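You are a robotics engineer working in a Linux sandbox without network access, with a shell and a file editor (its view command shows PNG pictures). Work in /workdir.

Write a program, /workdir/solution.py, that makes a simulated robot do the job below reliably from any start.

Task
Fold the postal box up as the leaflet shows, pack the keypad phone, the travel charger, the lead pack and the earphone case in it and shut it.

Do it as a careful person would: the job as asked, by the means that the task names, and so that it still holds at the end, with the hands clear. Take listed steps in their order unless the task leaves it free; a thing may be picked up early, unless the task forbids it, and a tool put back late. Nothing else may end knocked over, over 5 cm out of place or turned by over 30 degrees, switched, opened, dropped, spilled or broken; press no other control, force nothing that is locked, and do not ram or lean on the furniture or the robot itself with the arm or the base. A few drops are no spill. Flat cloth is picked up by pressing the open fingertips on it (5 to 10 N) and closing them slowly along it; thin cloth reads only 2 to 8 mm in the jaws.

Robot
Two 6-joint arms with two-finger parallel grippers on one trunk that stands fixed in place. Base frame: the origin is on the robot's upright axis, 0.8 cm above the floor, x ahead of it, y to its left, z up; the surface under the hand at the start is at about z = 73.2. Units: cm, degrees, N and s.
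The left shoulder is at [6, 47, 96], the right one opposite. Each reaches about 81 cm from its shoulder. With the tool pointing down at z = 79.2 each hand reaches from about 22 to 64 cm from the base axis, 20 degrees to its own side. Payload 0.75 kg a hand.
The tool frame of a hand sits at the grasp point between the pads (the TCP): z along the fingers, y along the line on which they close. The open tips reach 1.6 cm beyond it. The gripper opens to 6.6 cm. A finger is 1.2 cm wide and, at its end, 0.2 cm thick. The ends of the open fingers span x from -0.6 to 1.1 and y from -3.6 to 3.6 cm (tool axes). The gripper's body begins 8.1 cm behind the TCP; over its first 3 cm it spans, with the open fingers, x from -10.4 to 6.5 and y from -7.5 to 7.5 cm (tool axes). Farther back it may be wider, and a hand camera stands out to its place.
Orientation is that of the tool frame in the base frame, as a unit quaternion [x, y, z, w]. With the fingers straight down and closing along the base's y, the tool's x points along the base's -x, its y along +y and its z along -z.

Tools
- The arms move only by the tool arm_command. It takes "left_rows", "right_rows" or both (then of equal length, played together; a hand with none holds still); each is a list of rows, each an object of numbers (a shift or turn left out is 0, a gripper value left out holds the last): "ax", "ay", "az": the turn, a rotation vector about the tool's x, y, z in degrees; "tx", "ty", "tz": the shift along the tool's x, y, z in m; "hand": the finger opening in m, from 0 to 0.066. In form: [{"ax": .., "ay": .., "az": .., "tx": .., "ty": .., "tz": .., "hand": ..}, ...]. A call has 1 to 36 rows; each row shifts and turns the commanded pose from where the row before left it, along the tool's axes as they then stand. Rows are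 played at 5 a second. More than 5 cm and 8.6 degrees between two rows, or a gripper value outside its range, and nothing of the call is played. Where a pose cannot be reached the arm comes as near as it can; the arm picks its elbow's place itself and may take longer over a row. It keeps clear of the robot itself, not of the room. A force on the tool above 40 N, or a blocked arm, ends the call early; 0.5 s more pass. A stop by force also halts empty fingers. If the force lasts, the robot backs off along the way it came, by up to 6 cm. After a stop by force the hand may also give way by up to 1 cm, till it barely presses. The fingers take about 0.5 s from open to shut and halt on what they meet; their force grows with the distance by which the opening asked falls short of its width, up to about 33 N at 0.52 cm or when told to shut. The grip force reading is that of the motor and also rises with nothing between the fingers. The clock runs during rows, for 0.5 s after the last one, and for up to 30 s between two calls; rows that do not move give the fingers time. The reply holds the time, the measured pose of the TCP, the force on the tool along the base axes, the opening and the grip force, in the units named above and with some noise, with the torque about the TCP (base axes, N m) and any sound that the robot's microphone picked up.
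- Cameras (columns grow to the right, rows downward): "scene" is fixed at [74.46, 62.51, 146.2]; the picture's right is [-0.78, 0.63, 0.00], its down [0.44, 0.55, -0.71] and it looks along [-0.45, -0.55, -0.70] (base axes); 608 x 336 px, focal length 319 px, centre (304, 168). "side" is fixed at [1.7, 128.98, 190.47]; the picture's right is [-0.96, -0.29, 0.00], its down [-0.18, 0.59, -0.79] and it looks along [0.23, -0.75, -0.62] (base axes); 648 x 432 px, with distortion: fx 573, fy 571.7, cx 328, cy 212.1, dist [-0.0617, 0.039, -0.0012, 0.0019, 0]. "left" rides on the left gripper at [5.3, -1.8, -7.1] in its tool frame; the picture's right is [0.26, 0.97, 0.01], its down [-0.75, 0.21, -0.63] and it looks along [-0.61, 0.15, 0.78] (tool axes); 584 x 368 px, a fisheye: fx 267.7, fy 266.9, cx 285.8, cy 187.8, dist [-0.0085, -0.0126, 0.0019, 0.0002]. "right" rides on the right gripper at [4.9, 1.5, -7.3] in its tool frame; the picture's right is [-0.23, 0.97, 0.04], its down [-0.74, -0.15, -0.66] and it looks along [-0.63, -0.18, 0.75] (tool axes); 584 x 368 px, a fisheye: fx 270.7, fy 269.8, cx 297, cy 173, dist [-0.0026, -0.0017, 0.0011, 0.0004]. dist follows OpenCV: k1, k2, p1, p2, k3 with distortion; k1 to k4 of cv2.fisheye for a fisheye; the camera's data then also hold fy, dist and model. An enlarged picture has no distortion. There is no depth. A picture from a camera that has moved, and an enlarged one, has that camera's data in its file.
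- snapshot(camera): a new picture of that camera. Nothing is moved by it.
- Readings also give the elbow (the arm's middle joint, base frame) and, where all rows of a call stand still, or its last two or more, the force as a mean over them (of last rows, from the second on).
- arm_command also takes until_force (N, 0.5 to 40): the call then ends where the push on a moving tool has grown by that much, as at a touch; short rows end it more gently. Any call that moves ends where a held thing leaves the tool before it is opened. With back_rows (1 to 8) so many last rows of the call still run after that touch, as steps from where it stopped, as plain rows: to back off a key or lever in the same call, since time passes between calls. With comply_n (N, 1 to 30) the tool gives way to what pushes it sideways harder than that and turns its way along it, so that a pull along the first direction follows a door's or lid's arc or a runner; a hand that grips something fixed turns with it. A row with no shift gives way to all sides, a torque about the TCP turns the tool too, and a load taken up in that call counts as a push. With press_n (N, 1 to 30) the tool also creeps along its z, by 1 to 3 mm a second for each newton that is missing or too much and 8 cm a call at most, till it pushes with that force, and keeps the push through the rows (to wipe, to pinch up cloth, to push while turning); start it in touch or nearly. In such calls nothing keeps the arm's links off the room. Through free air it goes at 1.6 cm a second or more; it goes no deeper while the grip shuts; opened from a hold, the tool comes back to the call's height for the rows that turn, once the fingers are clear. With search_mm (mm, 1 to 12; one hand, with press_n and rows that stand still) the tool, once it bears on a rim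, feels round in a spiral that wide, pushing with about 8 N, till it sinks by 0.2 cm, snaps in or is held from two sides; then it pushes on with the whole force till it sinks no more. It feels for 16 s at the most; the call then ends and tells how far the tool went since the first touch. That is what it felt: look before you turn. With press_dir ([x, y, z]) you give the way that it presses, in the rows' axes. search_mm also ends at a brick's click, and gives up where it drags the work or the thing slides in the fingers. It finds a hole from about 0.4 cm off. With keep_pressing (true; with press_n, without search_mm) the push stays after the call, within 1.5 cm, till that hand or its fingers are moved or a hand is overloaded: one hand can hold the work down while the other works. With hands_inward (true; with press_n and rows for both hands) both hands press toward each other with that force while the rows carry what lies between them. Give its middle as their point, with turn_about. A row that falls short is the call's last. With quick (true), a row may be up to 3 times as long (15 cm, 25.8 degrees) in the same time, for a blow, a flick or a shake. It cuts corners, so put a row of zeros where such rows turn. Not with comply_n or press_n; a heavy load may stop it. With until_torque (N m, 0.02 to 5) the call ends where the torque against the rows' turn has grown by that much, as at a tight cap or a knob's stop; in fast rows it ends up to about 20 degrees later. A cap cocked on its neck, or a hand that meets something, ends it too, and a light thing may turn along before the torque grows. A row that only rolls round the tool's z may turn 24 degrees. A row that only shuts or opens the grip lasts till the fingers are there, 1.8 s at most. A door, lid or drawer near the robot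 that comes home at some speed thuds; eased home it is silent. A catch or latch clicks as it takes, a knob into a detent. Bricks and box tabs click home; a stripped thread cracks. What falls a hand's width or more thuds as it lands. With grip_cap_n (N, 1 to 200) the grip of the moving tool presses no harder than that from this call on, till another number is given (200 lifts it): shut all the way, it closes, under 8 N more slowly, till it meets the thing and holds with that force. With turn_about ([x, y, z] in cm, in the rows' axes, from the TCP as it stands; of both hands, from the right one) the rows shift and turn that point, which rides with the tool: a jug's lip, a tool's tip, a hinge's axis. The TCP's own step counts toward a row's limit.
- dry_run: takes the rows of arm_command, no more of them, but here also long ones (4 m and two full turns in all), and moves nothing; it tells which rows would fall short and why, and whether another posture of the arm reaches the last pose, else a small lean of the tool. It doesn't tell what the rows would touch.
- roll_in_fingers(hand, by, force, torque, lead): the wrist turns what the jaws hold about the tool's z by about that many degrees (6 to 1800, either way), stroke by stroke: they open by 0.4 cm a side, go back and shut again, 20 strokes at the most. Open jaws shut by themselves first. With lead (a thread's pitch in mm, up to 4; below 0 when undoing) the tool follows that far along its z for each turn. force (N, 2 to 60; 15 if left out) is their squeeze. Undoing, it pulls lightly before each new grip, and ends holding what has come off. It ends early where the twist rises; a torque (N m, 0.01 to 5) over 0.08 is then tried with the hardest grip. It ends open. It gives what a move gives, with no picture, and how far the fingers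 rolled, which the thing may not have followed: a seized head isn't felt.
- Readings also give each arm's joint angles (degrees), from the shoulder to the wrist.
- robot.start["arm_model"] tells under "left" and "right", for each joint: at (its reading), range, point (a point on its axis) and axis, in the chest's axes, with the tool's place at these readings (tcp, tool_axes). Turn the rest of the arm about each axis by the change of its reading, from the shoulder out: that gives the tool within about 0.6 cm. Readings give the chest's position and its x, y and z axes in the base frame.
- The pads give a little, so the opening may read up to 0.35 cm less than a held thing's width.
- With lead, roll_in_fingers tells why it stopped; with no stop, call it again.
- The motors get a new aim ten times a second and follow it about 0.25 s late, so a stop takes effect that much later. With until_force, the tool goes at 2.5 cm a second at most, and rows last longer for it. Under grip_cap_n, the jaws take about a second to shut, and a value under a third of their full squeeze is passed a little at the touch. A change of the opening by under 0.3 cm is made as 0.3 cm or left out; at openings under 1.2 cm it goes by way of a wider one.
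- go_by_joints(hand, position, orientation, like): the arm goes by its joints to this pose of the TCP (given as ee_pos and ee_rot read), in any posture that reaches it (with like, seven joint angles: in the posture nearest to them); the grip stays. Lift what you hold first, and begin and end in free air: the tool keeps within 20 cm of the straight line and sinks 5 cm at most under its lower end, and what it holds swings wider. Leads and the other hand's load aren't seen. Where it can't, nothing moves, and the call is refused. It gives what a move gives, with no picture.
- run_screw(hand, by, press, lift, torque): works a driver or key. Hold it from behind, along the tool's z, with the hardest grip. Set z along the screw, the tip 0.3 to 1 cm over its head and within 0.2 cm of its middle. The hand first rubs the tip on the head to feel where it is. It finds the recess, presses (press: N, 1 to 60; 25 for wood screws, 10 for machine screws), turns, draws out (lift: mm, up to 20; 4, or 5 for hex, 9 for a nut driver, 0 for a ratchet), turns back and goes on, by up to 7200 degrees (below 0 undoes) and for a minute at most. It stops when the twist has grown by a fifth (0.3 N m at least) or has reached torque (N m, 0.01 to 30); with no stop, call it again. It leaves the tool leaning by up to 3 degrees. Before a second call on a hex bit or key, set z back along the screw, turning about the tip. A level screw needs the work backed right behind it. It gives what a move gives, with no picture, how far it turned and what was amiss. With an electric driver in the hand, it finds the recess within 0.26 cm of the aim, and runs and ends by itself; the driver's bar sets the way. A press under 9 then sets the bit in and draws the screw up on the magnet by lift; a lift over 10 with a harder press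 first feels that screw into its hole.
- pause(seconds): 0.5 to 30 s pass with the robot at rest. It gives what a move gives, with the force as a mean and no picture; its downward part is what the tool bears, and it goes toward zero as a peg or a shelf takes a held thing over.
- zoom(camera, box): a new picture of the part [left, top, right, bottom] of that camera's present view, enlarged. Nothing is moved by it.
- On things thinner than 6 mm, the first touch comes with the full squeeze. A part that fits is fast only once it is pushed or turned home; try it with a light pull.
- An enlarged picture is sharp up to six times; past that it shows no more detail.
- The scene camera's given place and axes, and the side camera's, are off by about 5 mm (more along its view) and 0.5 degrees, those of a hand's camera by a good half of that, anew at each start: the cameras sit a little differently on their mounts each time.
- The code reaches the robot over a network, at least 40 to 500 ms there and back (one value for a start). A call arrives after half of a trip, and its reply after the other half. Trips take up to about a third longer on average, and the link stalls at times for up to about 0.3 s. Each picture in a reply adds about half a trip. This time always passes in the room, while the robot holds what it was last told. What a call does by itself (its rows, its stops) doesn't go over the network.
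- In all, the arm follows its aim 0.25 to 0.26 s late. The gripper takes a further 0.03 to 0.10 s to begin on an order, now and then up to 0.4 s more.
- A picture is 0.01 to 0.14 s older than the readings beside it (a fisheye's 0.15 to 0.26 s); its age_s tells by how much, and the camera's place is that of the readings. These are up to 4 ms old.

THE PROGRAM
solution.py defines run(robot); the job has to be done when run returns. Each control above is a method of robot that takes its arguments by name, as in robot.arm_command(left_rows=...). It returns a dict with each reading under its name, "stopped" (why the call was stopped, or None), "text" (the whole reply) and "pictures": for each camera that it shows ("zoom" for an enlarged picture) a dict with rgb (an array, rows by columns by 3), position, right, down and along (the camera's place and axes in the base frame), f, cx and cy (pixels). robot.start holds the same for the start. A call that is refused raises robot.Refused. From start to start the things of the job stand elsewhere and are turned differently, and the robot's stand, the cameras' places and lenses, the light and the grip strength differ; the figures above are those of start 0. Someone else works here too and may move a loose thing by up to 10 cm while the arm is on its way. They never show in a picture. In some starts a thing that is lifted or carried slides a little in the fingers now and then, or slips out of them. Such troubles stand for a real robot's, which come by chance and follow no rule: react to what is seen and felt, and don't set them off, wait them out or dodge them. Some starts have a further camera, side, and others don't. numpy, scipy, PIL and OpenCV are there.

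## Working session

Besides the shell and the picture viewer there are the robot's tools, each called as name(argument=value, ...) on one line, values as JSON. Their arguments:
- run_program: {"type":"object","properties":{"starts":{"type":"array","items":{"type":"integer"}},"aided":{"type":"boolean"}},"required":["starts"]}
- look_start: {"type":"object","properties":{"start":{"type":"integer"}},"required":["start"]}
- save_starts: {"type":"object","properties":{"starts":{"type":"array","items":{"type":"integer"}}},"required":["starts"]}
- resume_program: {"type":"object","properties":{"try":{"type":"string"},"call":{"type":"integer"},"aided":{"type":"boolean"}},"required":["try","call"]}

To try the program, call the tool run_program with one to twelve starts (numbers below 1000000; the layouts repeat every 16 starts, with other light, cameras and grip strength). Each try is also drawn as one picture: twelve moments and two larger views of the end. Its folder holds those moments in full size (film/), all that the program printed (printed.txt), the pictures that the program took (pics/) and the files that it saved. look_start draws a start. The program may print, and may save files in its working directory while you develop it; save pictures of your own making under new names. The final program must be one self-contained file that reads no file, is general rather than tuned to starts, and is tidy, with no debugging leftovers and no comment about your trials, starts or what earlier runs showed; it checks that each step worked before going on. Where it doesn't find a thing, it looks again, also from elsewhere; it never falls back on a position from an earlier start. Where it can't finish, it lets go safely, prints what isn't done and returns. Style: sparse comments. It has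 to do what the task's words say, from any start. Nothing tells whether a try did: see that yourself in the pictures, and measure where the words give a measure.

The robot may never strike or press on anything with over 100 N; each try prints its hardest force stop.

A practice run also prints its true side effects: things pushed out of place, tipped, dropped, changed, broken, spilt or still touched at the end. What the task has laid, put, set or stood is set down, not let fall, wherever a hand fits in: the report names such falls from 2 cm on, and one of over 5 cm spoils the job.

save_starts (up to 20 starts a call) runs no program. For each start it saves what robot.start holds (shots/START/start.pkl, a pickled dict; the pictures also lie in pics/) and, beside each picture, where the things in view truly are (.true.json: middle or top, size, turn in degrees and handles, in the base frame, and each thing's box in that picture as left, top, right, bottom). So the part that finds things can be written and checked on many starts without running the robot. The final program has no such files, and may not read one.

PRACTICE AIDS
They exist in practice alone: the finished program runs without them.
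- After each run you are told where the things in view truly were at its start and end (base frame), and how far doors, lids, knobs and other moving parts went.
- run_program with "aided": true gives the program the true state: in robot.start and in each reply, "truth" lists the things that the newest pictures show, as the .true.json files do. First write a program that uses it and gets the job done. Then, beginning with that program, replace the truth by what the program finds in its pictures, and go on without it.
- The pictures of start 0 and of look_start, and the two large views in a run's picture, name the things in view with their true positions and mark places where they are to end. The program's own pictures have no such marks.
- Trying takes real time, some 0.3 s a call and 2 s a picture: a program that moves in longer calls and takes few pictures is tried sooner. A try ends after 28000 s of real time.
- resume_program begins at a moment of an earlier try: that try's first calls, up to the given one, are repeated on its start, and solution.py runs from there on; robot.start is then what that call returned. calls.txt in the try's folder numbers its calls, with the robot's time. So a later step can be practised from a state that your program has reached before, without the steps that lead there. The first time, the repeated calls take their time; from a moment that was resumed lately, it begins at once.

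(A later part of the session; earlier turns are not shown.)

```bash
cd /workdir/src; cat i_fold.py j_job.py
```

```text
class Folder(Handler):
    """Carries out the moves on the box."""

    def play(self, arm, stages, jaws=True, more=0, rest=0, step=0.7, angle=5.0):
        """Plays stages while the other hand takes up what the table's friction cannot; returns how far it trails."""
        place, holder = self.box.place, self.other(arm)
        poses = place @ [stage.pose for stage in stages]
        points = [apply(T, TIP_Z * Z) if stage.point is None else apply(place, stage.point) for stage, T in zip(stages, poses)]
        forces = np.array([stage.push + more * stage.way for stage in stages]) @ place[:3, :3].T
        tracks = {arm: self.track(arm, poses, wrench(forces, points - poses[:, :3, 3]),
                                  [stage.opening for stage in stages] if jaws else None, step, angle)}
        if holder.engaged:
            level = np.array([push[:3] * (1, 1, 0) for _, push, _ in tracks[arm]])
            shares = np.linspace(1, 0, 11)[:, None, None] * (1 - 2.5 / np.maximum(norm(level), 2.5))[:, None]
            pushes = wrench(holder.push[2] * Z - shares * level, TIP_Z * holder.goal[:3, 2]).swapaxes(0, 1)
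            tracks[holder] = [(holder.aim, row[short_of(holder.MOST_GIVE, holder.give(holder.aim, row)[1]).argmin()], None)
                              for row in pushes]
        self.send(tracks, rest)
        self.note(arm, stages[-1], more)
        return self.trailing(arm, points[-1])

    def trailing(self, arm, point):
        return (point - apply(arm.pose @ inv(arm.goal), point)) @ self.box.place[:3, :3]

    def drive(self, arm, stages, piece, stuck=4.0):
        """Plays stages piece by piece; what the hand trails by is made up partly by force and partly by way."""
        force = lead = 0
        for i in list(range(0, len(stages), piece)) + [-1, -1]:
            part = stages[i:][:piece]
            soft = arm.give(arm.aim, wrench(self.box.place[:3, :3] @ part[-1].way))[1]
            miss = self.play(arm, part, more=np.clip(force + lead / soft, -5, 14))
            lag = miss @ part[-1].way
            if part[-1] is stages[-1] and lag < 0.15 or norm(miss) > 2.5 and lag < 0 or lag > stuck:
                break
            share = 1 / (1 + 25 * soft ** 2)
            force, lead = force + 0.7 * lag * (1 - share) / soft, lead + 0.7 * lag * share
        return miss

    def prepare(self, move):
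        """Finds a stance; where there is none, makes room and moves the box first."""
        p = self.stance(move)
        for _ in range(3):
            p = self.stance(move, p) if p.fault > 0.3 else p
            if p.fault < 0.5:
                break
            target, better = self.place_for(move)
            if better.fault > p.fault - 0.3:
                break
            tips = [apply(target @ stage.pose, np.vstack(fingers(stage.opening))[::8]) for stage in move.stages(better)]
            self.clear(np.vstack(tips + [apply(blend(self.box.place, target, t), self.box.points()) for t in (0.3, 0.65, 1)]))
            self.carry(target)
            if move.item:
                move.item = self.locate(move.item.name)
            p = self.stance(move, better)
        if p.fault > 4:
            raise Failed('the hands find no room')
        return p

    def clear(self, taken):
        sights = self.overview()
        for name in ITEMS:
            if name not in self.packed:
                self.find_item(name, sights)
                if distance([self.items[name].solid], taken).min() < 1.2:
                    self.set_aside(name, [taken])

    def carry(self, target):
        for share, bow in ((1, 0), (1, 3), (0.5, 0), (0.5, 2), (0.25, 0)):
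            goal, angles = blend(self.box.place, target, share), self.box.angles
            if max(np.divide(gap(self.box.place, goal), (0.6, 2))) < 1:
                return
            moves = [Carry(self.box, name, goal, bow) for name in ('side+', 'side-', 'front') if angles[name] > 70]
            moves += [Drag(self.box, goal, bow)] * (angles['back'] < 5)
            move, p = min(((move, self.stance(move)) for move in moves), key=lambda pair: pair[1].score + 0.3 * bool(pair[0].hold))
            if p.fault < 1 / share:
                break
        before = self.box.place
        (self.drag if move.hold else self.pull)(move, p)
        self.box.place = goal
        for arm in self.arms:
            self.withdraw(arm)
        self.look()
        for name in self.packed:
            self.items[name].place = self.box.place @ inv(before) @ self.items[name].place

    def pull(self, move, p):
        self.park(self.other(p.arm))
        self.hover(p.arm, move.grip(p), 4.0)
        self.confirm()
        self.descend(p.arm, move.grip(p), 3.5)
        self.jaws(p.arm, 0)
        self.play(p.arm, move.stages(p, 8), False, step=1.2, angle=3)
        self.settle(p.arm, 0.3)
        self.jaws(p.arm, 4.0)

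    def drag(self, move, p):
        spots, tracks = {p.arm: move.grip(p), self.other(p.arm): move.hold.pose(p)}, {}
        far, wide = gap(np.eye(4), move.lift)
        lifts = np.array([stage.lift for stage in move.stages(p, int(far + wide / 2) + 3)])
        for arm, T in spots.items():
            self.press(arm, T, move.hold.force)
            poses = self.box.place @ lifts @ T
            ways = np.gradient(poses[:, :3, 3], axis=0)
            pushes = wrench(move.hold.force * (0.25 * ways / (norm(ways)[:, None] + 0.05) - Z))
            tracks[arm] = [(q, push, None) for q, push in zip(arm.joints(poses), pushes)]
        self.confirm()
        self.send(tracks)

    def confirm(self, within=2.0):
        """Looks whether the box is still in its place; a hand that has gone to look comes back."""
        before, waiting = self.box.place, [(arm, arm.goal, arm.asked) for arm in self.arms]
        if not self.look() or gap(before, self.box.place)[0] > within:
            raise Failed('the box has moved')
        for arm, T, opening in waiting:
            if gap(arm.goal, T)[0] > 1:
                self.travel(arm, T, opening)

    def lift(self, move, p):
        """Takes a flat panel up by friction, far enough for its edge to stay off the table."""
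        arm = p.arm
        for thrust in move.thrust * np.array([1, 1.25, 0.8, 1.4, 1]):
            if not move.flat():
                return
            self.descend(arm, move.beside(p).pose)
            flat = move.stage(p, {}, move.first_lean, 0, -6)
            self.play(arm, [flat._replace(pose=shift(z=-0.4) @ move.beside(p).pose), move.stage(p, {}, move.first_lean, thrust, -6),
                            move.stage(p, {}, p.lean, thrust, -1)], step=0.3, angle=3)
            self.play(arm, [move.lifted(p, t * move.top, thrust) for t in (0.15, 0.4, 0.7, 1)], step=2, angle=8)
            self.play(arm, [move.lifted(p, 0.7 * move.top, 0.3 * thrust), move.beside(p)], step=0.4)
            self.look([group._replace(low=0, high=min(group.high, self.box.angles[group.names[0]] + 42)) for group in move.loose])
        raise Failed(f'the {move.name} does not come up')

    def begin(self, move):
        p = self.prepare(move)
        self.press(self.other(p.arm), move.hold.pose(p), move.hold.force)
        self.hover(p.arm, *move.stages(p)[0][:2])
        self.confirm()
        return p

    def swing(self, move):
        p = self.begin(move)
        self.lift(move, p)
        if move.beside(p).opening != p.arm.asked:
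            self.withdraw(p.arm)
            self.hover(p.arm, *move.beside(p)[:2])
        self.descend(p.arm, move.beside(p).pose)
        self.drive(p.arm, move.stroke(p), 4)
        return p

    def sweep(self, move):
        p = self.swing(move)
        self.box.angles.update({name: max(set_after(angle), self.box.angles[name]) for name, angle in move.bent(move.to).items()})
        self.play(p.arm, [move.swung(p, angle) for angle in np.linspace(move.to, move.edge()[1] - 15, 9)[1:]], step=1.5)
        self.withdraw(p.arm)

    def roll(self, move):
        p = self.swing(move)
        self.drive(p.arm, [move.rolled(p, t) for t in np.linspace(0, 4, 12)], 3)
        holder = self.other(p.arm)
        self.move(holder, holder.goal, 0.3 * holder.push)
        self.play(p.arm, [move.rolled(p, t) for t in np.linspace(4, 5, 6)])
        for force in (0, 10, 14, 18, 20):
            self.jaws(p.arm, 0, rest=3)
            if force and not self.heard:
                # The tabs stand over their slots; rocking the grip draws them down.
                self.play(p.arm, [move.rolled(p, 7)], False, force, angle=2)
            self.send({p.arm: [(p.arm.aim, FREE, p.arm.opening + wider) for wider in np.repeat((0.35, 0.7, 1.05), 3)]})
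            if self.heard:
                break
            self.play(p.arm, [move.rolled(p, 6)], False)
        self.box.angles.update(LOCKED)
        self.play(p.arm, [move.rolled(p, 3.5)._replace(push=np.zeros(3))])
        self.withdraw(p.arm)

    def tuck(self, move):
        p = self.begin(move)
        stages = move.stroke(p)
        self.descend(p.arm, stages[0].pose)
        self.drive(p.arm, stages[1:], 5)
        self.play(p.arm, [move.stage(p, angle)._replace(push=np.zeros(3)) for angle in (140, 110, 80)], step=1.5)
        self.withdraw(p.arm)

    def put(self, move):
        if not self.in_reach(move.item):
            self.prepare(Fetch(move.item))
            self.set_aside(move.item.name, [])
            return
        p = self.prepare(move)
        self.transfer(p, move.item, self.box.place @ move.slot @ turn(Z, p.flip), True)

    def together(self, places, *stages):
        """Plays a stage for each hand, by where that hand takes the box to be; returns how far each trails."""
        tracks, points = {}, {}
        for (arm, place), stage in zip(places.items(), stages):
            T, points[arm] = place @ stage.pose, apply(place, stage.point)
            tracks[arm] = self.track(arm, T, wrench(place[:3, :3] @ stage.push, points[arm] - T[:3, 3]), stage.opening, 0.4, 2.5)
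        self.send(tracks)
        self.note(arm, stages[-1])
        return {arm: self.trailing(arm, point) for arm, point in points.items()}

    def bring_lid(self, move, p):
        """The box slides against the front hand meanwhile; returns where each hand has felt it."""
        rear, front = p.arm, self.other(p.arm)
        self.hover(front, Guide.pose(p), 0)
        front.engaged = True
        self.hover(rear, *move.beside(p)[:2])
        self.confirm()
        self.descend(front, Guide.pose(p))
        self.descend(rear, move.beside(p).pose)
        miss = self.drive(rear, move.stroke(p), 4)
        if miss[2] < -1:
            raise Failed('the wings do not go in')
        self.box.angles.update(move.bent(move.to))
        touched = apply(inv(self.box.place) @ front.pose, TIP_Z * Z)[1] + WALL_Y + HALF
        places = {rear: self.box.place @ shift(y=-miss[1]), front: self.box.place @ shift(y=touched)}
        self.together({rear: places[rear]}, move.behind(p, 0.5, 1.5))
        self.withdraw(front)
        self.confirm(1.5)
        return places

    def lead_flap(self, move, p, places):
        front, lid = self.other(p.arm), max(self.box.angles['lid'], 68)

        def pinch(*how):
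            stage = move.pinch(p, *how)
            return self.together(places, move.behind(p, max(stage.push[1], 0) + 0.8), stage)[front]

        def goes_in(most):
            for flap in (72, 90, most):
                if pinch(lid, flap, 3, 0.8)[1] > 0.9:
                    raise Failed('the flap is caught')
                self.settle(front, 0.25, 1)
            for arm in places:
                self.settle(arm, tries=1)
            return pinch(80, most)[2] > -0.9

        astride = move.pinch(p, lid, 55)
        self.hover(front, *astride[:2])
        self.descend(front, inv(self.box.place) @ places[front] @ astride.pose, 3)
        if lid < 80 and not any(goes_in(most) for most in (99, 108, 117)):
            raise Failed('the flap does not go in')
        for how in ((83, 70, 1.8, 2), (84, 40, 2.5, 2), (88, 35, 3.5, 3), (91, 35, 3.5, 5), (89, 35, 3.5, 0))[lid >= 80:]:
            pinch(*how)
        self.box.angles.update(back=88, lid=92, flap=88)

    def shut(self, move):
        self.box.angles['flap'] = min(self.box.angles['flap'], 70)
        p = self.prepare(move)
        front = self.other(p.arm)
        try:
            self.lead_flap(move, p, self.bring_lid(move, p))
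        finally:
            # A lid that does not hold gets the room and the time to show it.
            if front.engaged:
                self.withdraw(front)
                self.move(front, self.box.place @ Guide.pose(p, -13, 13, 25, front.asked))
            self.clear_hands()
            self.robot.pause(seconds=10)


ON_BASE, ON_LID = Press((-7, 0, 7), (-6, 0, 6)), Press((-7, 0, 7), (16, 21.7, 27))
WALLS, WINGS = ['side+', 'side-'], ['wing+', 'wing-']
EARS = [end + ' ear' + tag for end in ('front', 'back') for tag in '+-']


class Job(Folder):
    """The leaflet's steps, each repeated till the pictures show it done."""

    doubtful = ()

    def find_box_again(self):
        self.follow(self.overview(), slice(None), 30)
        self.look(self.doubtful)

    def attempt(self, work, move):
        self.doubtful = move.loose
        try:
            work(move)
            self.baffled = False
        except Failed as trouble:
            self.baffled = True
            print('trying again:', trouble)
        self.release()
        self.look(move.loose)

    def fold(self, names, least, work, plan):
        """Works on creases, the handiest first; plan makes the move from a crease's name and its tries so far."""
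        tries = dict.fromkeys(names, 0)
        while True:
            due = [name for name in names if self.box.angles[name] < least - 1.5 * tries[name]]
            if not due:
                return
            name = min(due, key=lambda name: self.stance(plan(name, 0)).score) if due[1:] else due[0]
            if tries[name] == 5:
                raise Failed(f'the {name} does not stay folded')
            self.attempt(work, plan(name, tries[name]))
            tries[name] += 1

    def raise_sides(self):
        self.fold(WALLS, 87, self.sweep, lambda name, tries: Sweep(self.box, name, ON_BASE, 171 + 2 * tries))

    def turn_in_ears(self):
        self.fold(EARS, 86, self.tuck, lambda name, tries: Tuck(self.box, name, ON_BASE, 169 + 2 * tries))
        self.fold(WALLS, 87, self.sweep, lambda name, tries: Sweep(self.box, name, ON_BASE, 97 + 18 * tries))

    def repeat(self, done, work, plan, trouble):
        tries = 0
        while not done():
            if tries == 3:
                raise Failed(trouble)
            self.attempt(work, plan())
            tries += 1

    def roll_front_wall(self):
        self.repeat(lambda: self.heard and self.box.angles['front'] > 82, self.roll, lambda: Roll(self.box, ON_BASE),
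                    'the front wall does not lock')
        self.box.angles.update(LOCKED)

    def fold_lid_edges(self):
        self.fold(WINGS, 89, self.sweep, lambda name, tries: Sweep(self.box, name, ON_LID, 172 + 2 * tries))
        self.fold(['flap'], 55, self.sweep, lambda name, tries: Sweep(self.box, name, Press((-7, 0, 7), (17.5, 20, 24)), 122 + 6 * tries))

    def raise_back_wall(self):
        self.fold(['back'], 20, self.sweep, lambda name, tries: Lid(self.box, Press((-7, 0, 7), (-5, 0, 4), 15), 108 + 6 * tries))

    @staticmethod
    def slot(item):
        """Two rows, with room for the fingers beside each thing."""
        long, wide = item.size[:2] / 2
        x, y, yaw = {'earphone case': (8.4 - wide, 3.7, 90), 'keypad phone': (long - 9.4, 6.8 - wide, 0),
                     'lead pack': (long - 9.2, wide - 5.2, 0), 'travel charger': (5.2, wide - 5.1, 0)}[item.name]
        return shift(x, y, HALF) @ turn(Z, yaw)

    def check_packed(self, name):
        try:
            item = self.locate(name)
        except Failed:
            # The box may have come to hide it.
            self.prepare(Fetch(self.items[name]))
            item = self.locate(name)
        corners = apply(inv(self.box.place), item.corners(-0.4))
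        self.packed.discard(name)
        if (outside_by(rectangle(-10.6, 10.6, -7.5, 8), corners) < 0).all():
            self.packed.add(name)
        return name in self.packed

    def pack(self):
        for name in ('earphone case', 'keypad phone', 'lead pack', 'travel charger') * 2:
            for _ in range(4):
                if not self.check_packed(name):
                    self.attempt(self.put, Put(self.items[name], self.slot(self.items[name])))
                else:
                    break
        if len(self.packed) < len(ITEMS):
            raise Failed('not in the box: ' + ', '.join(set(ITEMS) - self.packed))

    def is_shut(self):
        """Seen from low down, a lid that stood ajar would show against the table beyond the box."""
        def beyond(camera):
            return ajar[~blocked([body], camera[:3, 3], unit(ajar - camera[:3, 3]), 999)]

        angles, body = self.box.angles, prism(rectangle(-11.6, 11.6, -9.1, 9.1), -1, 5.35) @ inv(self.box.place)
        if angles['back'] + angles['lid'] < 155:
            return False
        ajar = apply(self.box.place, block(np.linspace(-10.2, 10.2, 21), (-6.8, -6, -5, -4), [6.1]))
        options = [(arm, q) for arm in self.arms for q in self.viewpoints(arm, ajar.mean(0), 24, 36, 76)]
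        for arm, q in sorted(options, key=lambda option: -len(beyond(option[0].camera_pose(option[1]))))[:10:2]:
            sight = self.look_from(arm, q)
            pts = beyond(sight.T)
            if len(pts) and (sight.sees(pts, [PLATFORM]) & (sample(sight.card, sight.pixels(pts)) < 0.3)).mean() > 0.6:
                angles.update(back=88, lid=92)
                return True
        angles['lid'] = min(angles['lid'], 84)
        return False

    def shut_lid(self):
        self.look([Loose([name], self.box.angles[name] - 14, self.box.angles[name] + 14) for name in ('back', 'lid')])
        self.repeat(self.is_shut, self.shut, lambda: Shut(self.box), 'the lid does not stay shut')


def run(robot):
    job = Job(robot)
    steps = [job.survey, job.raise_sides, job.turn_in_ears, job.roll_front_wall, job.fold_lid_edges, job.raise_back_wall,
             job.pack, job.shut_lid]
    for _ in range(4):
        try:
            while steps:
                steps[0]()
                steps.pop(0)
            return
        except (Failed, robot.Refused) as trouble:
            print(trouble)
            if steps[0] not in (job.survey, job.find_box_again):
                steps.insert(0, job.find_box_again)
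        finally:
            job.clear_hands()
    print('not done:', ', '.join(step.__name__.replace('_', ' ') for step in steps))
```

```bash
cd /workdir/src; cat e_rig.py f_sight.py h_plan.py
```

```text
PLATFORM = prism(rectangle(-40, 17, -90, 90), 77.5, 83.3)


class Rig:
    """Both arms, what stands around them, and the moves that they can make."""

    def __init__(self, robot):
        self.robot = robot
        self.arms = [Arm(robot.start, side) for side in SIDES]
        self.reply = robot.start
        self.random = np.random.default_rng(1)
        self.box = None
        self.table = 74.0
        self.top = rectangle(30, 60, -50, 50)
        self.fixtures, self.walls = [], []
        self.items, self.packed = {}, set()
        self.heard, self.baffled = '', False

    def other(self, arm):
        return self.arms[1 - self.arms.index(arm)]

    def send(self, tracks, rest=0, **options):
        """Plays each arm's list of (joints, push, opening)."""
        orders = {arm: [arm.order(*step) for step in track + track[-1:] * rest] for arm, track in tracks.items()}
        while any(orders.values()):
            orders = {arm: arm.divided(order) for arm, order in orders.items()}
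            count = min(max(map(len, orders.values())), 36)
            self.reply = self.robot.arm_command(**{arm.side + '_rows': arm.rows(order, count) for arm, order in orders.items()},
                                                **options)
            lines, stop = self.reply['text'].split('\n'), self.reply['stopped']
            self.heard += ''.join(line for line in lines if 'click' in line)
            for arm in self.arms:
                arm.read(self.reply)
                short = stop or any('short by' in line and line.startswith(arm.side) for line in lines)
                arm.drift += 1 if short else 0.002 * (arm in orders)
            if stop and 'left the tool' in stop and not any(arm.load for arm in self.arms):
                # A wall that folds away from a finger counts as lost, too.
                count = int(re.search(r'\d+|$', stop)[0] or count)
                for arm in self.arms:
                    orders[arm], arm.command = orders.get(arm, [])[count:] or [(arm.command, arm.asked)], arm.reading
                continue
            if stop:
                for arm in self.arms:
                    arm.restart()
                raise Failed(stop)
            orders = {arm: order[count:] for arm, order in orders.items()}

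    def track(self, arm, poses, push=None, opening=None, step=1.5, angle=5.0):
        """Straight pieces through the poses; push and opening are one value or one for each pose."""
        poses = np.reshape(poses, (-1, 4, 4))
        pushes = np.broadcast_to(arm.push if push is None else push, (len(poses), 6))
        openings = np.broadcast_to(opening, len(poses))
        here, load, track = arm.goal, arm.push, []
        for there, new, width in zip(poses, pushes, openings):
            far, wide = gap(here, there)
            count = int(max(far / step, wide / angle, np.abs(arm.give(arm.aim, new - load)[0]).max() / 1.5)) + 1
            for t in np.arange(1, count + 1) / count:
                track.append((arm.joints(blend(here, there, t)), load + t * (new - load), width))
            here, load = there, new
        return track

    def move(self, arm, poses, push=None, opening=None, step=1.5, angle=5.0, **options):
        self.send({arm: self.track(arm, poses, push, opening, step, angle)}, **options)

    def jaws(self, arm, opening, rest=1, **options):
        self.send({arm: [(arm.aim, arm.push, opening)]}, rest, **options)

    def settle(self, arm, within=0.12, tries=2):
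        for _ in range(tries):
            far, wide = gap(arm.pose, arm.goal)
            if far < within and wide < 4 * within:
                break
            miss = np.clip(arm.aim - arm.q, -1.5, 1.5)
            arm.bias, arm.way = arm.bias + 0.65 * miss, np.clip(arm.way + miss / 0.15, -1, 1)
            self.send({arm: [(arm.aim, arm.push, None)]})

    def things(self, but=None):
        return [item.solid for item in self.items.values() if item is not but]

    def scenery(self):
        return self.fixtures + [PLATFORM] + self.box.solids(None, self.box.place)

    def hand_cost(self, arm, T, opening, panels, frame=np.eye(4), room=-0.15, but=None):
        """How far a hand's pose is from easy reach and free room; the fingers may come within room."""
        q = arm.joints(T)
        shape = np.vstack(fingers(opening) + HOUSINGS)
        margin = np.clip(room + 0.2 * (-0.5 - shape[:, 2]), room, max(room, 1.0))
        pts = apply(T, shape)
        low = pts[..., 2].reshape(-1, len(shape)).min(0) < self.table + 13
        cost = arm.awkward(q) + short_of(pts[..., 2] - self.table, margin).max(-1)
        cost += short_of(distance([PLATFORM], pts[..., low, :]), 1.8).max(-1, initial=0)
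        cost += short_of(distance(self.things(but), pts[..., low, :]), 0.6).max(-1, initial=0)
        cost += short_of(distance(self.fixtures + self.walls, pts), 1.8).max(-1)
        cost += 2 * short_of(distance(panels, apply(inv(frame) @ T, shape)), margin).max(-1)
        return cost, q

    @staticmethod
    def crowding(first, second):
        apart = norm(first[0][..., :, None, :] - second[0][..., None, :, :]) - first[1][:, None] - second[1]
        return short_of(apart, 2.0).max((-1, -2))

    def search(self, cost_of, ranges, rounds=22, size=48, hint=None):
        """The cheapest values by differential evolution; a range is (low, liked, high) or a pair of choices."""
        low, liked, high = (np.array([r[i] for r in ranges.values()], float) for i in (0, -2, -1))
        free = np.array([len(r) == 3 for r in ranges.values()])
        draw = self.random

        def rated(batch):
            batch = np.where(free, np.clip(batch, low, high), np.where(abs(batch - low) < abs(batch - high), low, high))
            fault = cost_of(SimpleNamespace(**dict(zip(ranges, batch.T))))
            return np.c_[fault + 0.5 * (free * ((batch - liked) / (high - low)) ** 2).sum(1), fault, batch]

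        anywhere = draw.uniform(low, high, (4 * size, len(low)))
        batch = np.where(free, liked + (anywhere - liked) * draw.uniform(0.2, 1, (4 * size, 1)), anywhere)
        batch[0] = [getattr(hint, name, value) for name, value in zip(ranges, liked)]
        kept = rated(batch)
        kept = kept[np.argsort(kept[:, 0])[:size]]
        for _ in range(rounds):
            own = kept[:, 2:]
            good, first, second = (own[draw.integers(0, count, size)] for count in (size // 6, size, size))
            mixed = own + draw.uniform(0.4, 0.9, (size, 1)) * (good - own + first - second)
            tried = rated(np.where(draw.random(own.shape) < 0.8, mixed, own))
            kept = np.where(tried[:, :1] < kept[:, :1], tried, kept)
            kept = kept[np.argsort(kept[:, 0])]
        return SimpleNamespace(**dict(zip(ranges, kept[0, 2:])), fault=kept[0, 1], score=kept[0, 0])

    def route_cost(self, arm, corners, opening):
        """The hand trails and cuts corners, so it needs more room the farther it is from the route's ends."""
        t = np.linspace(0, 1, 11)[:, None]
        q = np.concatenate([a[..., None, :] * (1 - t) + b[..., None, :] * t for a, b in zip(corners, corners[1:])], -2)
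        T, other = arm.true_pose(q), self.other(arm)
        away = np.minimum(*(norm((T - T[..., [end], :, :])[..., :3, 3]) for end in (0, -1)))
        pts = apply(T, np.vstack([finger[::3] for finger in fingers(opening)] + HOUSINGS))
        room = np.minimum(distance(self.scenery() + self.things() + self.walls, pts), pts[..., 2] - self.table).min(-1)
        crowding = self.crowding(arm.balls(q, opening), other.balls(other.aim, other.opening))
        return (short_of(room, np.minimum(1.2 + 0.3 * away, 4.5)) ** 2 / 4 + crowding).sum(-1)

    def route(self, arm, goal, opening):
        """The corners of a way in joint angles, and how far it is from free."""
        way, fault = [goal], self.route_cost(arm, np.linspace(arm.aim, goal, 4), opening)
        for _ in range(3):
            if fault < 0.05:
                break
            T = arm.true_pose(arm.aim + np.sort(self.random.uniform(0, 1, (2, 30, 1)), 0) * (goal - arm.aim))
            aside = self.random.uniform((-12, -12, 0), (6, 12, 20), (30, 3)) * self.random.uniform(0.4, 1, (2, 30, 1))
            corners = np.array(np.broadcast_arrays(arm.aim, *arm.joints(pose(p=aside) @ T), goal))
            faults = self.route_cost(arm, corners, opening) + 100 * arm.awkward(corners[1:3]).sum(0)
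            best = np.argmin(faults + 0.002 * norm(np.diff(corners, axis=0)).sum(0))
            if faults[best] < 0.9 * fault:
                way, fault = list(corners[1:, best]), faults[best]
        return way, fault

    def realign(self, arm):
        """The robot's commanded pose drifts from the one reckoned here, most where a row falls short; this sets it anew."""
        with suppress(self.robot.Refused):
            arm.read(self.robot.go_by_joints(hand=arm.side, position=arm.reading[:3, 3].tolist(), like=arm.posture,
                                             orientation=Rotation.from_matrix(arm.reading[:3, :3]).as_quat().tolist()))
            arm.restart()
            arm.drift = 0

    def travel(self, arm, T, opening=None, rest=0):
        """Goes through free air to a pose."""
        goal, width, other = arm.joints(T), arm.opening if opening is None else opening, self.other(arm)
        if arm.drift >= 1 and not other.engaged:
            self.realign(arm)
        corners, fault = self.route(arm, goal, width)
        if fault > 0.3 and not other.engaged and gap(other.goal, self.home(other))[0] > 2 and gap(T, self.home(arm))[0] > 2:
            self.park(other)
            corners, fault = self.route(arm, goal, width)
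        track = []
        for a, b in zip([arm.aim] + corners, corners):
            poses = arm.kin.forward(np.linspace(a, b, 9))
            far, wide = np.max([gap(A, B) for A, B in zip(poses, poses[1:])], 0) * 8
            count = int(max(far / 4.0, wide / 7.5, np.abs(b - a).max() / 10)) + 2
            steps = np.minimum(np.minimum(np.arange(count), np.arange(count)[::-1]) + 1, 2)
            track += [(a + (b - a) * t, np.zeros(6), opening) for t in np.cumsum(steps) / steps.sum()]
        self.send({arm: track}, rest)

    def home(self, arm):
        return pose(rot(Z, -30 * arm.sign) @ DOWN, (32, 36 * arm.sign, 95))

    def park(self, arm):
        self.travel(arm, self.home(arm), WIDE, rest=1)


CARD_TINT = np.array([1.19, 1.0, 0.7])


class Stand:
    """A camera that is fixed in the room."""

    SPREAD = np.array([0.5, 0.5, 1.0, 0.009, 0.009, 0.009])

    def __init__(self, start, side):
        self.side, self.view = side, View(start['pictures'][side])
        self.errors, self.gains = np.zeros(6), np.ones(3)

    def camera_pose(self, q, errors):
        return self.view.T @ twist(errors)


class Sight(View):
    """A picture, with where the arms were in it."""

    def __init__(self, pic, camera, arms, opening=None):
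        super().__init__(pic)
        self.camera, self.q = camera, None
        self.open = np.zeros((self.h, self.w), np.float32)
        self.open[3:-3, 3:-3] = 1
        balls = [np.c_[arm.balls(arm.q, arm.opening)][-13 * (arm is camera):] for arm in arms]
        self.balls = np.vstack(balls) + (0, 0, 0, 0.6)
        if camera in arms:
            self.q = camera.kin.inverse(self.T @ inv(camera.camera))
            cv2.circle(self.open, (self.w // 2, self.h // 2), int(0.485 * self.w) + 100, 0, 200)
            for finger in fingers(opening or camera.opening):
                outline = cv2.convexHull(np.int32(self.pixels(finger, camera.camera @ twist(camera.errors[12:]))))
                cv2.fillConvexPoly(self.open, outline, 0)
                cv2.polylines(self.open, [outline], True, 0, 24)
        self.develop()

    def develop(self):
        self.T = self.camera.camera_pose(self.q, self.camera.errors)
        self.colour = cv2.GaussianBlur(np.float32(self.rgb * self.camera.gains), (0, 0), 0.7)
        red, green, blue = cv2.split(cv2.GaussianBlur(self.colour, (0, 0), 1.0))
        self.card = np.clip(20 * (red - blue) / (red + green + blue + 30) - 1.1, 0, 1) * (red < 1.7 * green) * (red > green)
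        self.tone = self.colour[..., 0] - 0.5 * self.colour[..., 2]
        self.pale = np.float32(self.colour.min(2) > min(20 + 1.7 * np.percentile(green[self.open > 0], 15), 150)) * (1 - self.card)

    def softened(self, mask, size, at):
        return cv2.GaussianBlur(mask * self.open, (0, 0), size * self.f[0] / norm(self.T[:3, 3] - at))

    def sees(self, pts, solids):
        eye = self.T[:3, 3]
        rays, far = unit(pts - eye), norm(pts - eye)
        centres = self.balls[:, :3] - eye
        along = np.clip(rays @ centres.T, 0, far[:, None])
        behind_arm = (norm(centres) ** 2 - along * (2 * rays @ centres.T - along) < self.balls[:, 3] ** 2).any(1)
        return (sample(self.open, self.pixels(pts)) > 0.99) & ~behind_arm & ~blocked(solids, eye, rays, far - 0.45)

    def edges(self, box, others, reach, bent=None, chosen=slice(None)):
        """Seeks the card's outline and its dark cut edges within reach of where they should be."""
        index = np.arange(len(EDGES.panel))[chosen]
        frames, eye = (box.place @ stacked(box.panels(bent)))[EDGES.panel[index]], self.T[:3, 3]
        pts, normal, fluted = carried(frames, EDGES.point[index]), frames[:, :3, 2], EDGES.fluted[index]
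        way = carried(frames, EDGES.point[index] + EDGES.way[index]) - pts
        ray, out = unit(pts - eye), np.cross(way, normal)
        across = unit(np.cross(way, ray))
        face, band = -(ray * normal).sum(1), -(ray * out).sum(1)
        across *= np.where((across * out).sum(1) < 0, -1, 1)[:, None]
        lift = HALF * np.sign(face) * np.where(band < 0, 1, fluted - 1.0)
        scale, slabs = self.f[0] / norm(pts - eye), box.solids(bent, box.place)
        beyond = pts + across * np.maximum(0.45, 3.5 / scale)[:, None]
        outline = ~blocked(slabs, eye, unit(beyond - eye), 999)
        width = 2 * HALF * abs((across * normal).sum(1)) * scale * (band > 0)
        raised = EDGES.cut[index] & (pts[:, 2] > box.place[2, 3] + 1.2)
        due = (outline | raised | fluted & (width > 0.8)) & self.sees(pts + normal * HALF * np.sign(face)[:, None], slabs + others)
        if not due.any():
            return None
        index, lift, pts, normal, way, across, scale, outline, width = (
            a[due] for a in (index, lift, pts, normal, way, across, scale, outline, width))
        pts = pts + normal * lift[:, None]
        px = self.pixels(pts)
        tangent, outward = self.pixels(pts + 0.2 * way) - px, unit(self.pixels(pts + 0.1 * across) - px)[:, None]
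        steps = np.linspace(-1, 1, 31)
        span = np.maximum(reach * scale, 2.5)[:, None, None] * outward
        line, side = px[:, None] + span * steps[:, None], (1.5 + width / 2)[:, None, None] * outward
        inner, middle, outer = (sum(sample(self.tone, line + k * side + t * tangent[:, None]) for t in (-1, 0, 1)) for k in (-1, 0, 1))
        within, without = (sample(self.card, line + k * (side + 2 * outward)) for k in (-1, 1))
        strength = np.where(outline[:, None], abs(inner - outer), 1.3 * (abs(inner - middle) + abs(outer - middle))) / (inner.max(1)[:, None] + 30)
        rows, peaks = np.arange(len(px)), (strength >= np.roll(strength, 1, 1)) & (strength > np.roll(strength, -1, 1))
        merit = strength * peaks * within * np.where(outline[:, None], 1 - 0.7 * without, without) * (1 - 0.5 * steps ** 2)
        best = merit[:, 1:-1].argmax(1) + 1
        before, top, after = (strength[rows, best + k] for k in (-1, 0, 1))
        step = steps[best] + np.clip((after - before) / np.maximum(2 * top - before - after, 1e-6), -1, 1) / 30
        spot = px + span[:, 0] * step[:, None]
        plane = unit(np.cross(self.rays(spot, np.eye(4)), self.rays(spot + unit(tangent), np.eye(4))))
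        return SimpleNamespace(sight=self, panel=EDGES.panel[index], point=EDGES.point[index] + lift[:, None] * Z, plane=plane,
                               found=merit[rows, best] > 0.14, due=np.where(outline, 0.5, 0.3),
                               blur=np.hypot(0.6 / scale, 0.03 + reach / 8), px=px)

    def spot(self, name, on_edge, level, top, solids):
        """Whole patches of a thing's colour and size, each with a weight."""
        size, marks = np.take(ITEMS[name][0], (0, 2, 1) if on_edge else (0, 1, 2)), ITEMS[name][1]
        eye, hulls, found = self.T[:3, 3], [], []
        for pale in (self.pale, self.pale * (self.colour.min(2) > 135)):
            px = np.argwhere(marks(*cv2.split(self.colour), pale) & (self.open > 0))[:, ::-1]
            pts = self.on_plane(np.vstack([px, (0, 0)]), level)
            hulls += clumps(pts[outside_by(top, pts) < 1, :2], 0.5)
        for hull in hulls:
            raised = np.float32(hull + (eye[:2] - hull) * 0.85 * size[2] / (eye[2] - level))
            area, foot = cv2.intersectConvexConvex(hull, raised) if len(hull) > 3 else (0, None)
            if area > 0.5 * size[0] * size[1]:
                place, length, width = enclosing(foot, level)
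                misfit = max(abs(length / size[0] - 1), abs(width / size[1] - 1))
                around = vec(*(hull + 0.3 * unit(hull - hull.mean(0))).T, level + 0.8)
                if misfit < 0.27 + 0.2 * on_edge and area > 0.7 * length * width and self.sees(around, solids).mean() > 0.87:
                    weight = self.f[0] * (eye[2] - level) ** 4 / norm(eye - place[:3, 3]) ** 5 / max(misfit, 0.15)
                    found.append((weight, Item(name, place, (length, width, size[2]))))
        return found


class Planner(Rig):
    """Chooses the hands' stances for a move, and the place where the box has to lie for it."""

    def grasp_cost(self, arm, item, T, place):
        return np.maximum(*(self.hand_cost(arm, shift(z=up) @ T, WIDE, self.box.solids(), place, room, item)[0] for up, room in ((0, 0), (2, 1))))

    def cramped(self, place, bent=None):
        return short_of(distance(self.fixtures + self.walls + [PLATFORM], apply(place, self.box.outline(bent))), 1.0).max(-1)

    def move_cost(self, move, worker, p, place):
        holder, last, excused = self.other(worker), None, isinstance(move, Carry) * self.cramped(self.box.place)
        cost = self.grasp_cost(worker, move.item, move.item.place @ move.grip(p), place) if move.item else 0
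        for stage in move.stages(p):
            panels, push = self.box.solids(stage.bent, stage.lift), place[..., :3, :3] @ stage.push
            more, q = self.hand_cost(worker, place @ stage.pose, stage.opening, panels, place, but=move.item)
            more += 0.15 * short_of(4.5, worker.give(q, wrench(push))[1])
            balls = worker.balls(q, stage.opening)
            more += short_of(distance(panels, apply(inv(place), balls[0][..., -14:, :])), 5.5).max(-1)
            more += short_of(excused, self.cramped(place @ stage.lift, stage.bent))
            if stage.point is not None:
                tip = carried(place, stage.point)
                more += short_of(-outside_by(self.top, tip), 1.5) * (tip[..., 2] < self.table + 0.3)
            if move.hold:
                T = stage.lift @ move.hold.pose(p, *stage.held)
                held, held_q = self.hand_cost(holder, place @ T, 0, panels, place)
                if last is None:
                    held += sum(self.hand_cost(holder, place @ T @ shift(z=-back), 0, panels, place, 0.9)[0] for back in (2, 7))
                    held += short_of(-outside_by(self.top, (place @ T)[..., :3, 3]), 2.0)
                sunk = holder.kin.forward(held_q + holder.give(held_q, wrench(-0.8 * move.hold.force * Z))[0])
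                more += held + short_of(distance([PLATFORM], apply(sunk, np.vstack(HOUSINGS))), 2.5).max(-1)
                more += 0.01 * short_of(15, abs(np.cross((stage.pose - T)[..., :3, 3], stage.push)[..., 2]))
                more += 0.05 * short_of(5.5, holder.give(held_q, wrench(-0.7 * move.hold.force * Z - 0.4 * push * (1, 1, 0)))[1])
                more += 0.5 * self.crowding(balls, holder.balls(held_q, 0))
                q = np.concatenate([q, held_q], -1)
            cost, last = np.maximum(cost, more) + 0.1 * more + (0 if last is None else 0.1 * short_of(100, np.abs(q - last).max(-1))), q
        return cost

    def place_cost(self, place, items):
        """The box should lie on the table, though its lid may stick out, and rather not where a thing is."""
        tray, lid = (-outside_by(self.top, apply(place, block((-SIDE_X, SIDE_X), ys, [0]))).max(-1) for ys in ((-WALL_Y, WALL_Y), [FLAP_Y]))
        cost = short_of(tray, 2.0) + 0.5 * self.cramped(place) + (self.box.angles['back'] < 15) * (0.03 * short_of(lid, 2.0) + short_of(lid, -9.0))
        for item in items:
            cost = cost + 0.04 * short_of(distance([item.solid], apply(place, self.box.points())).min(-1), 3).clip(0, 3)
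        return cost

    def by_either(self, cost_of, ranges, rounds=22, hint=None):
        options = [SimpleNamespace(**vars(self.search(lambda p: cost_of(arm, p), ranges, rounds, hint=hint)), arm=arm) for arm in self.arms]
        return min(options, key=lambda best: best.score)

    def stance(self, move, hint=None):
        """After a failure, other values are liked than before."""
        ranges = {name: (r[0], self.random.triangular(*r), r[2]) if self.baffled and r[2:] else r for name, r in move.choices.items()}
        return self.by_either(lambda arm, p: self.move_cost(move, arm, p, self.box.place), ranges, hint=hint)

    def place_for(self, move):
        here = self.box.place

        def place(p):
            return shift(p.dx, p.dy) @ here @ shift(y=8) @ turn(Z, p.yaw) @ shift(y=-8)

        def seek(dy=(-35, 0, 35), yaw=(-75, 0, 75), hint=None):
            return self.by_either(lambda arm, p: self.move_cost(move, arm, p, place(p)) + self.place_cost(place(p), lying),
                                  dict(dx=(-20, 0, 20), dy=dy, yaw=yaw, **move.choices), 30, hint)

        items, self.items = self.items, {}
        lying = [item for name, item in items.items() if name not in self.packed]
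        best = seek()
        if best.fault > 0.7:
            parts = [seek((y - 17, y, y + 17), (yaw - 25, yaw, yaw + 25)) for y in (-17, 17) for yaw in (-50, 0, 50)]
            best = seek(hint=min(parts + [best], key=lambda p: p.fault + 0.005 * abs(p.yaw)))
        self.items = items
        return place(best), best
```

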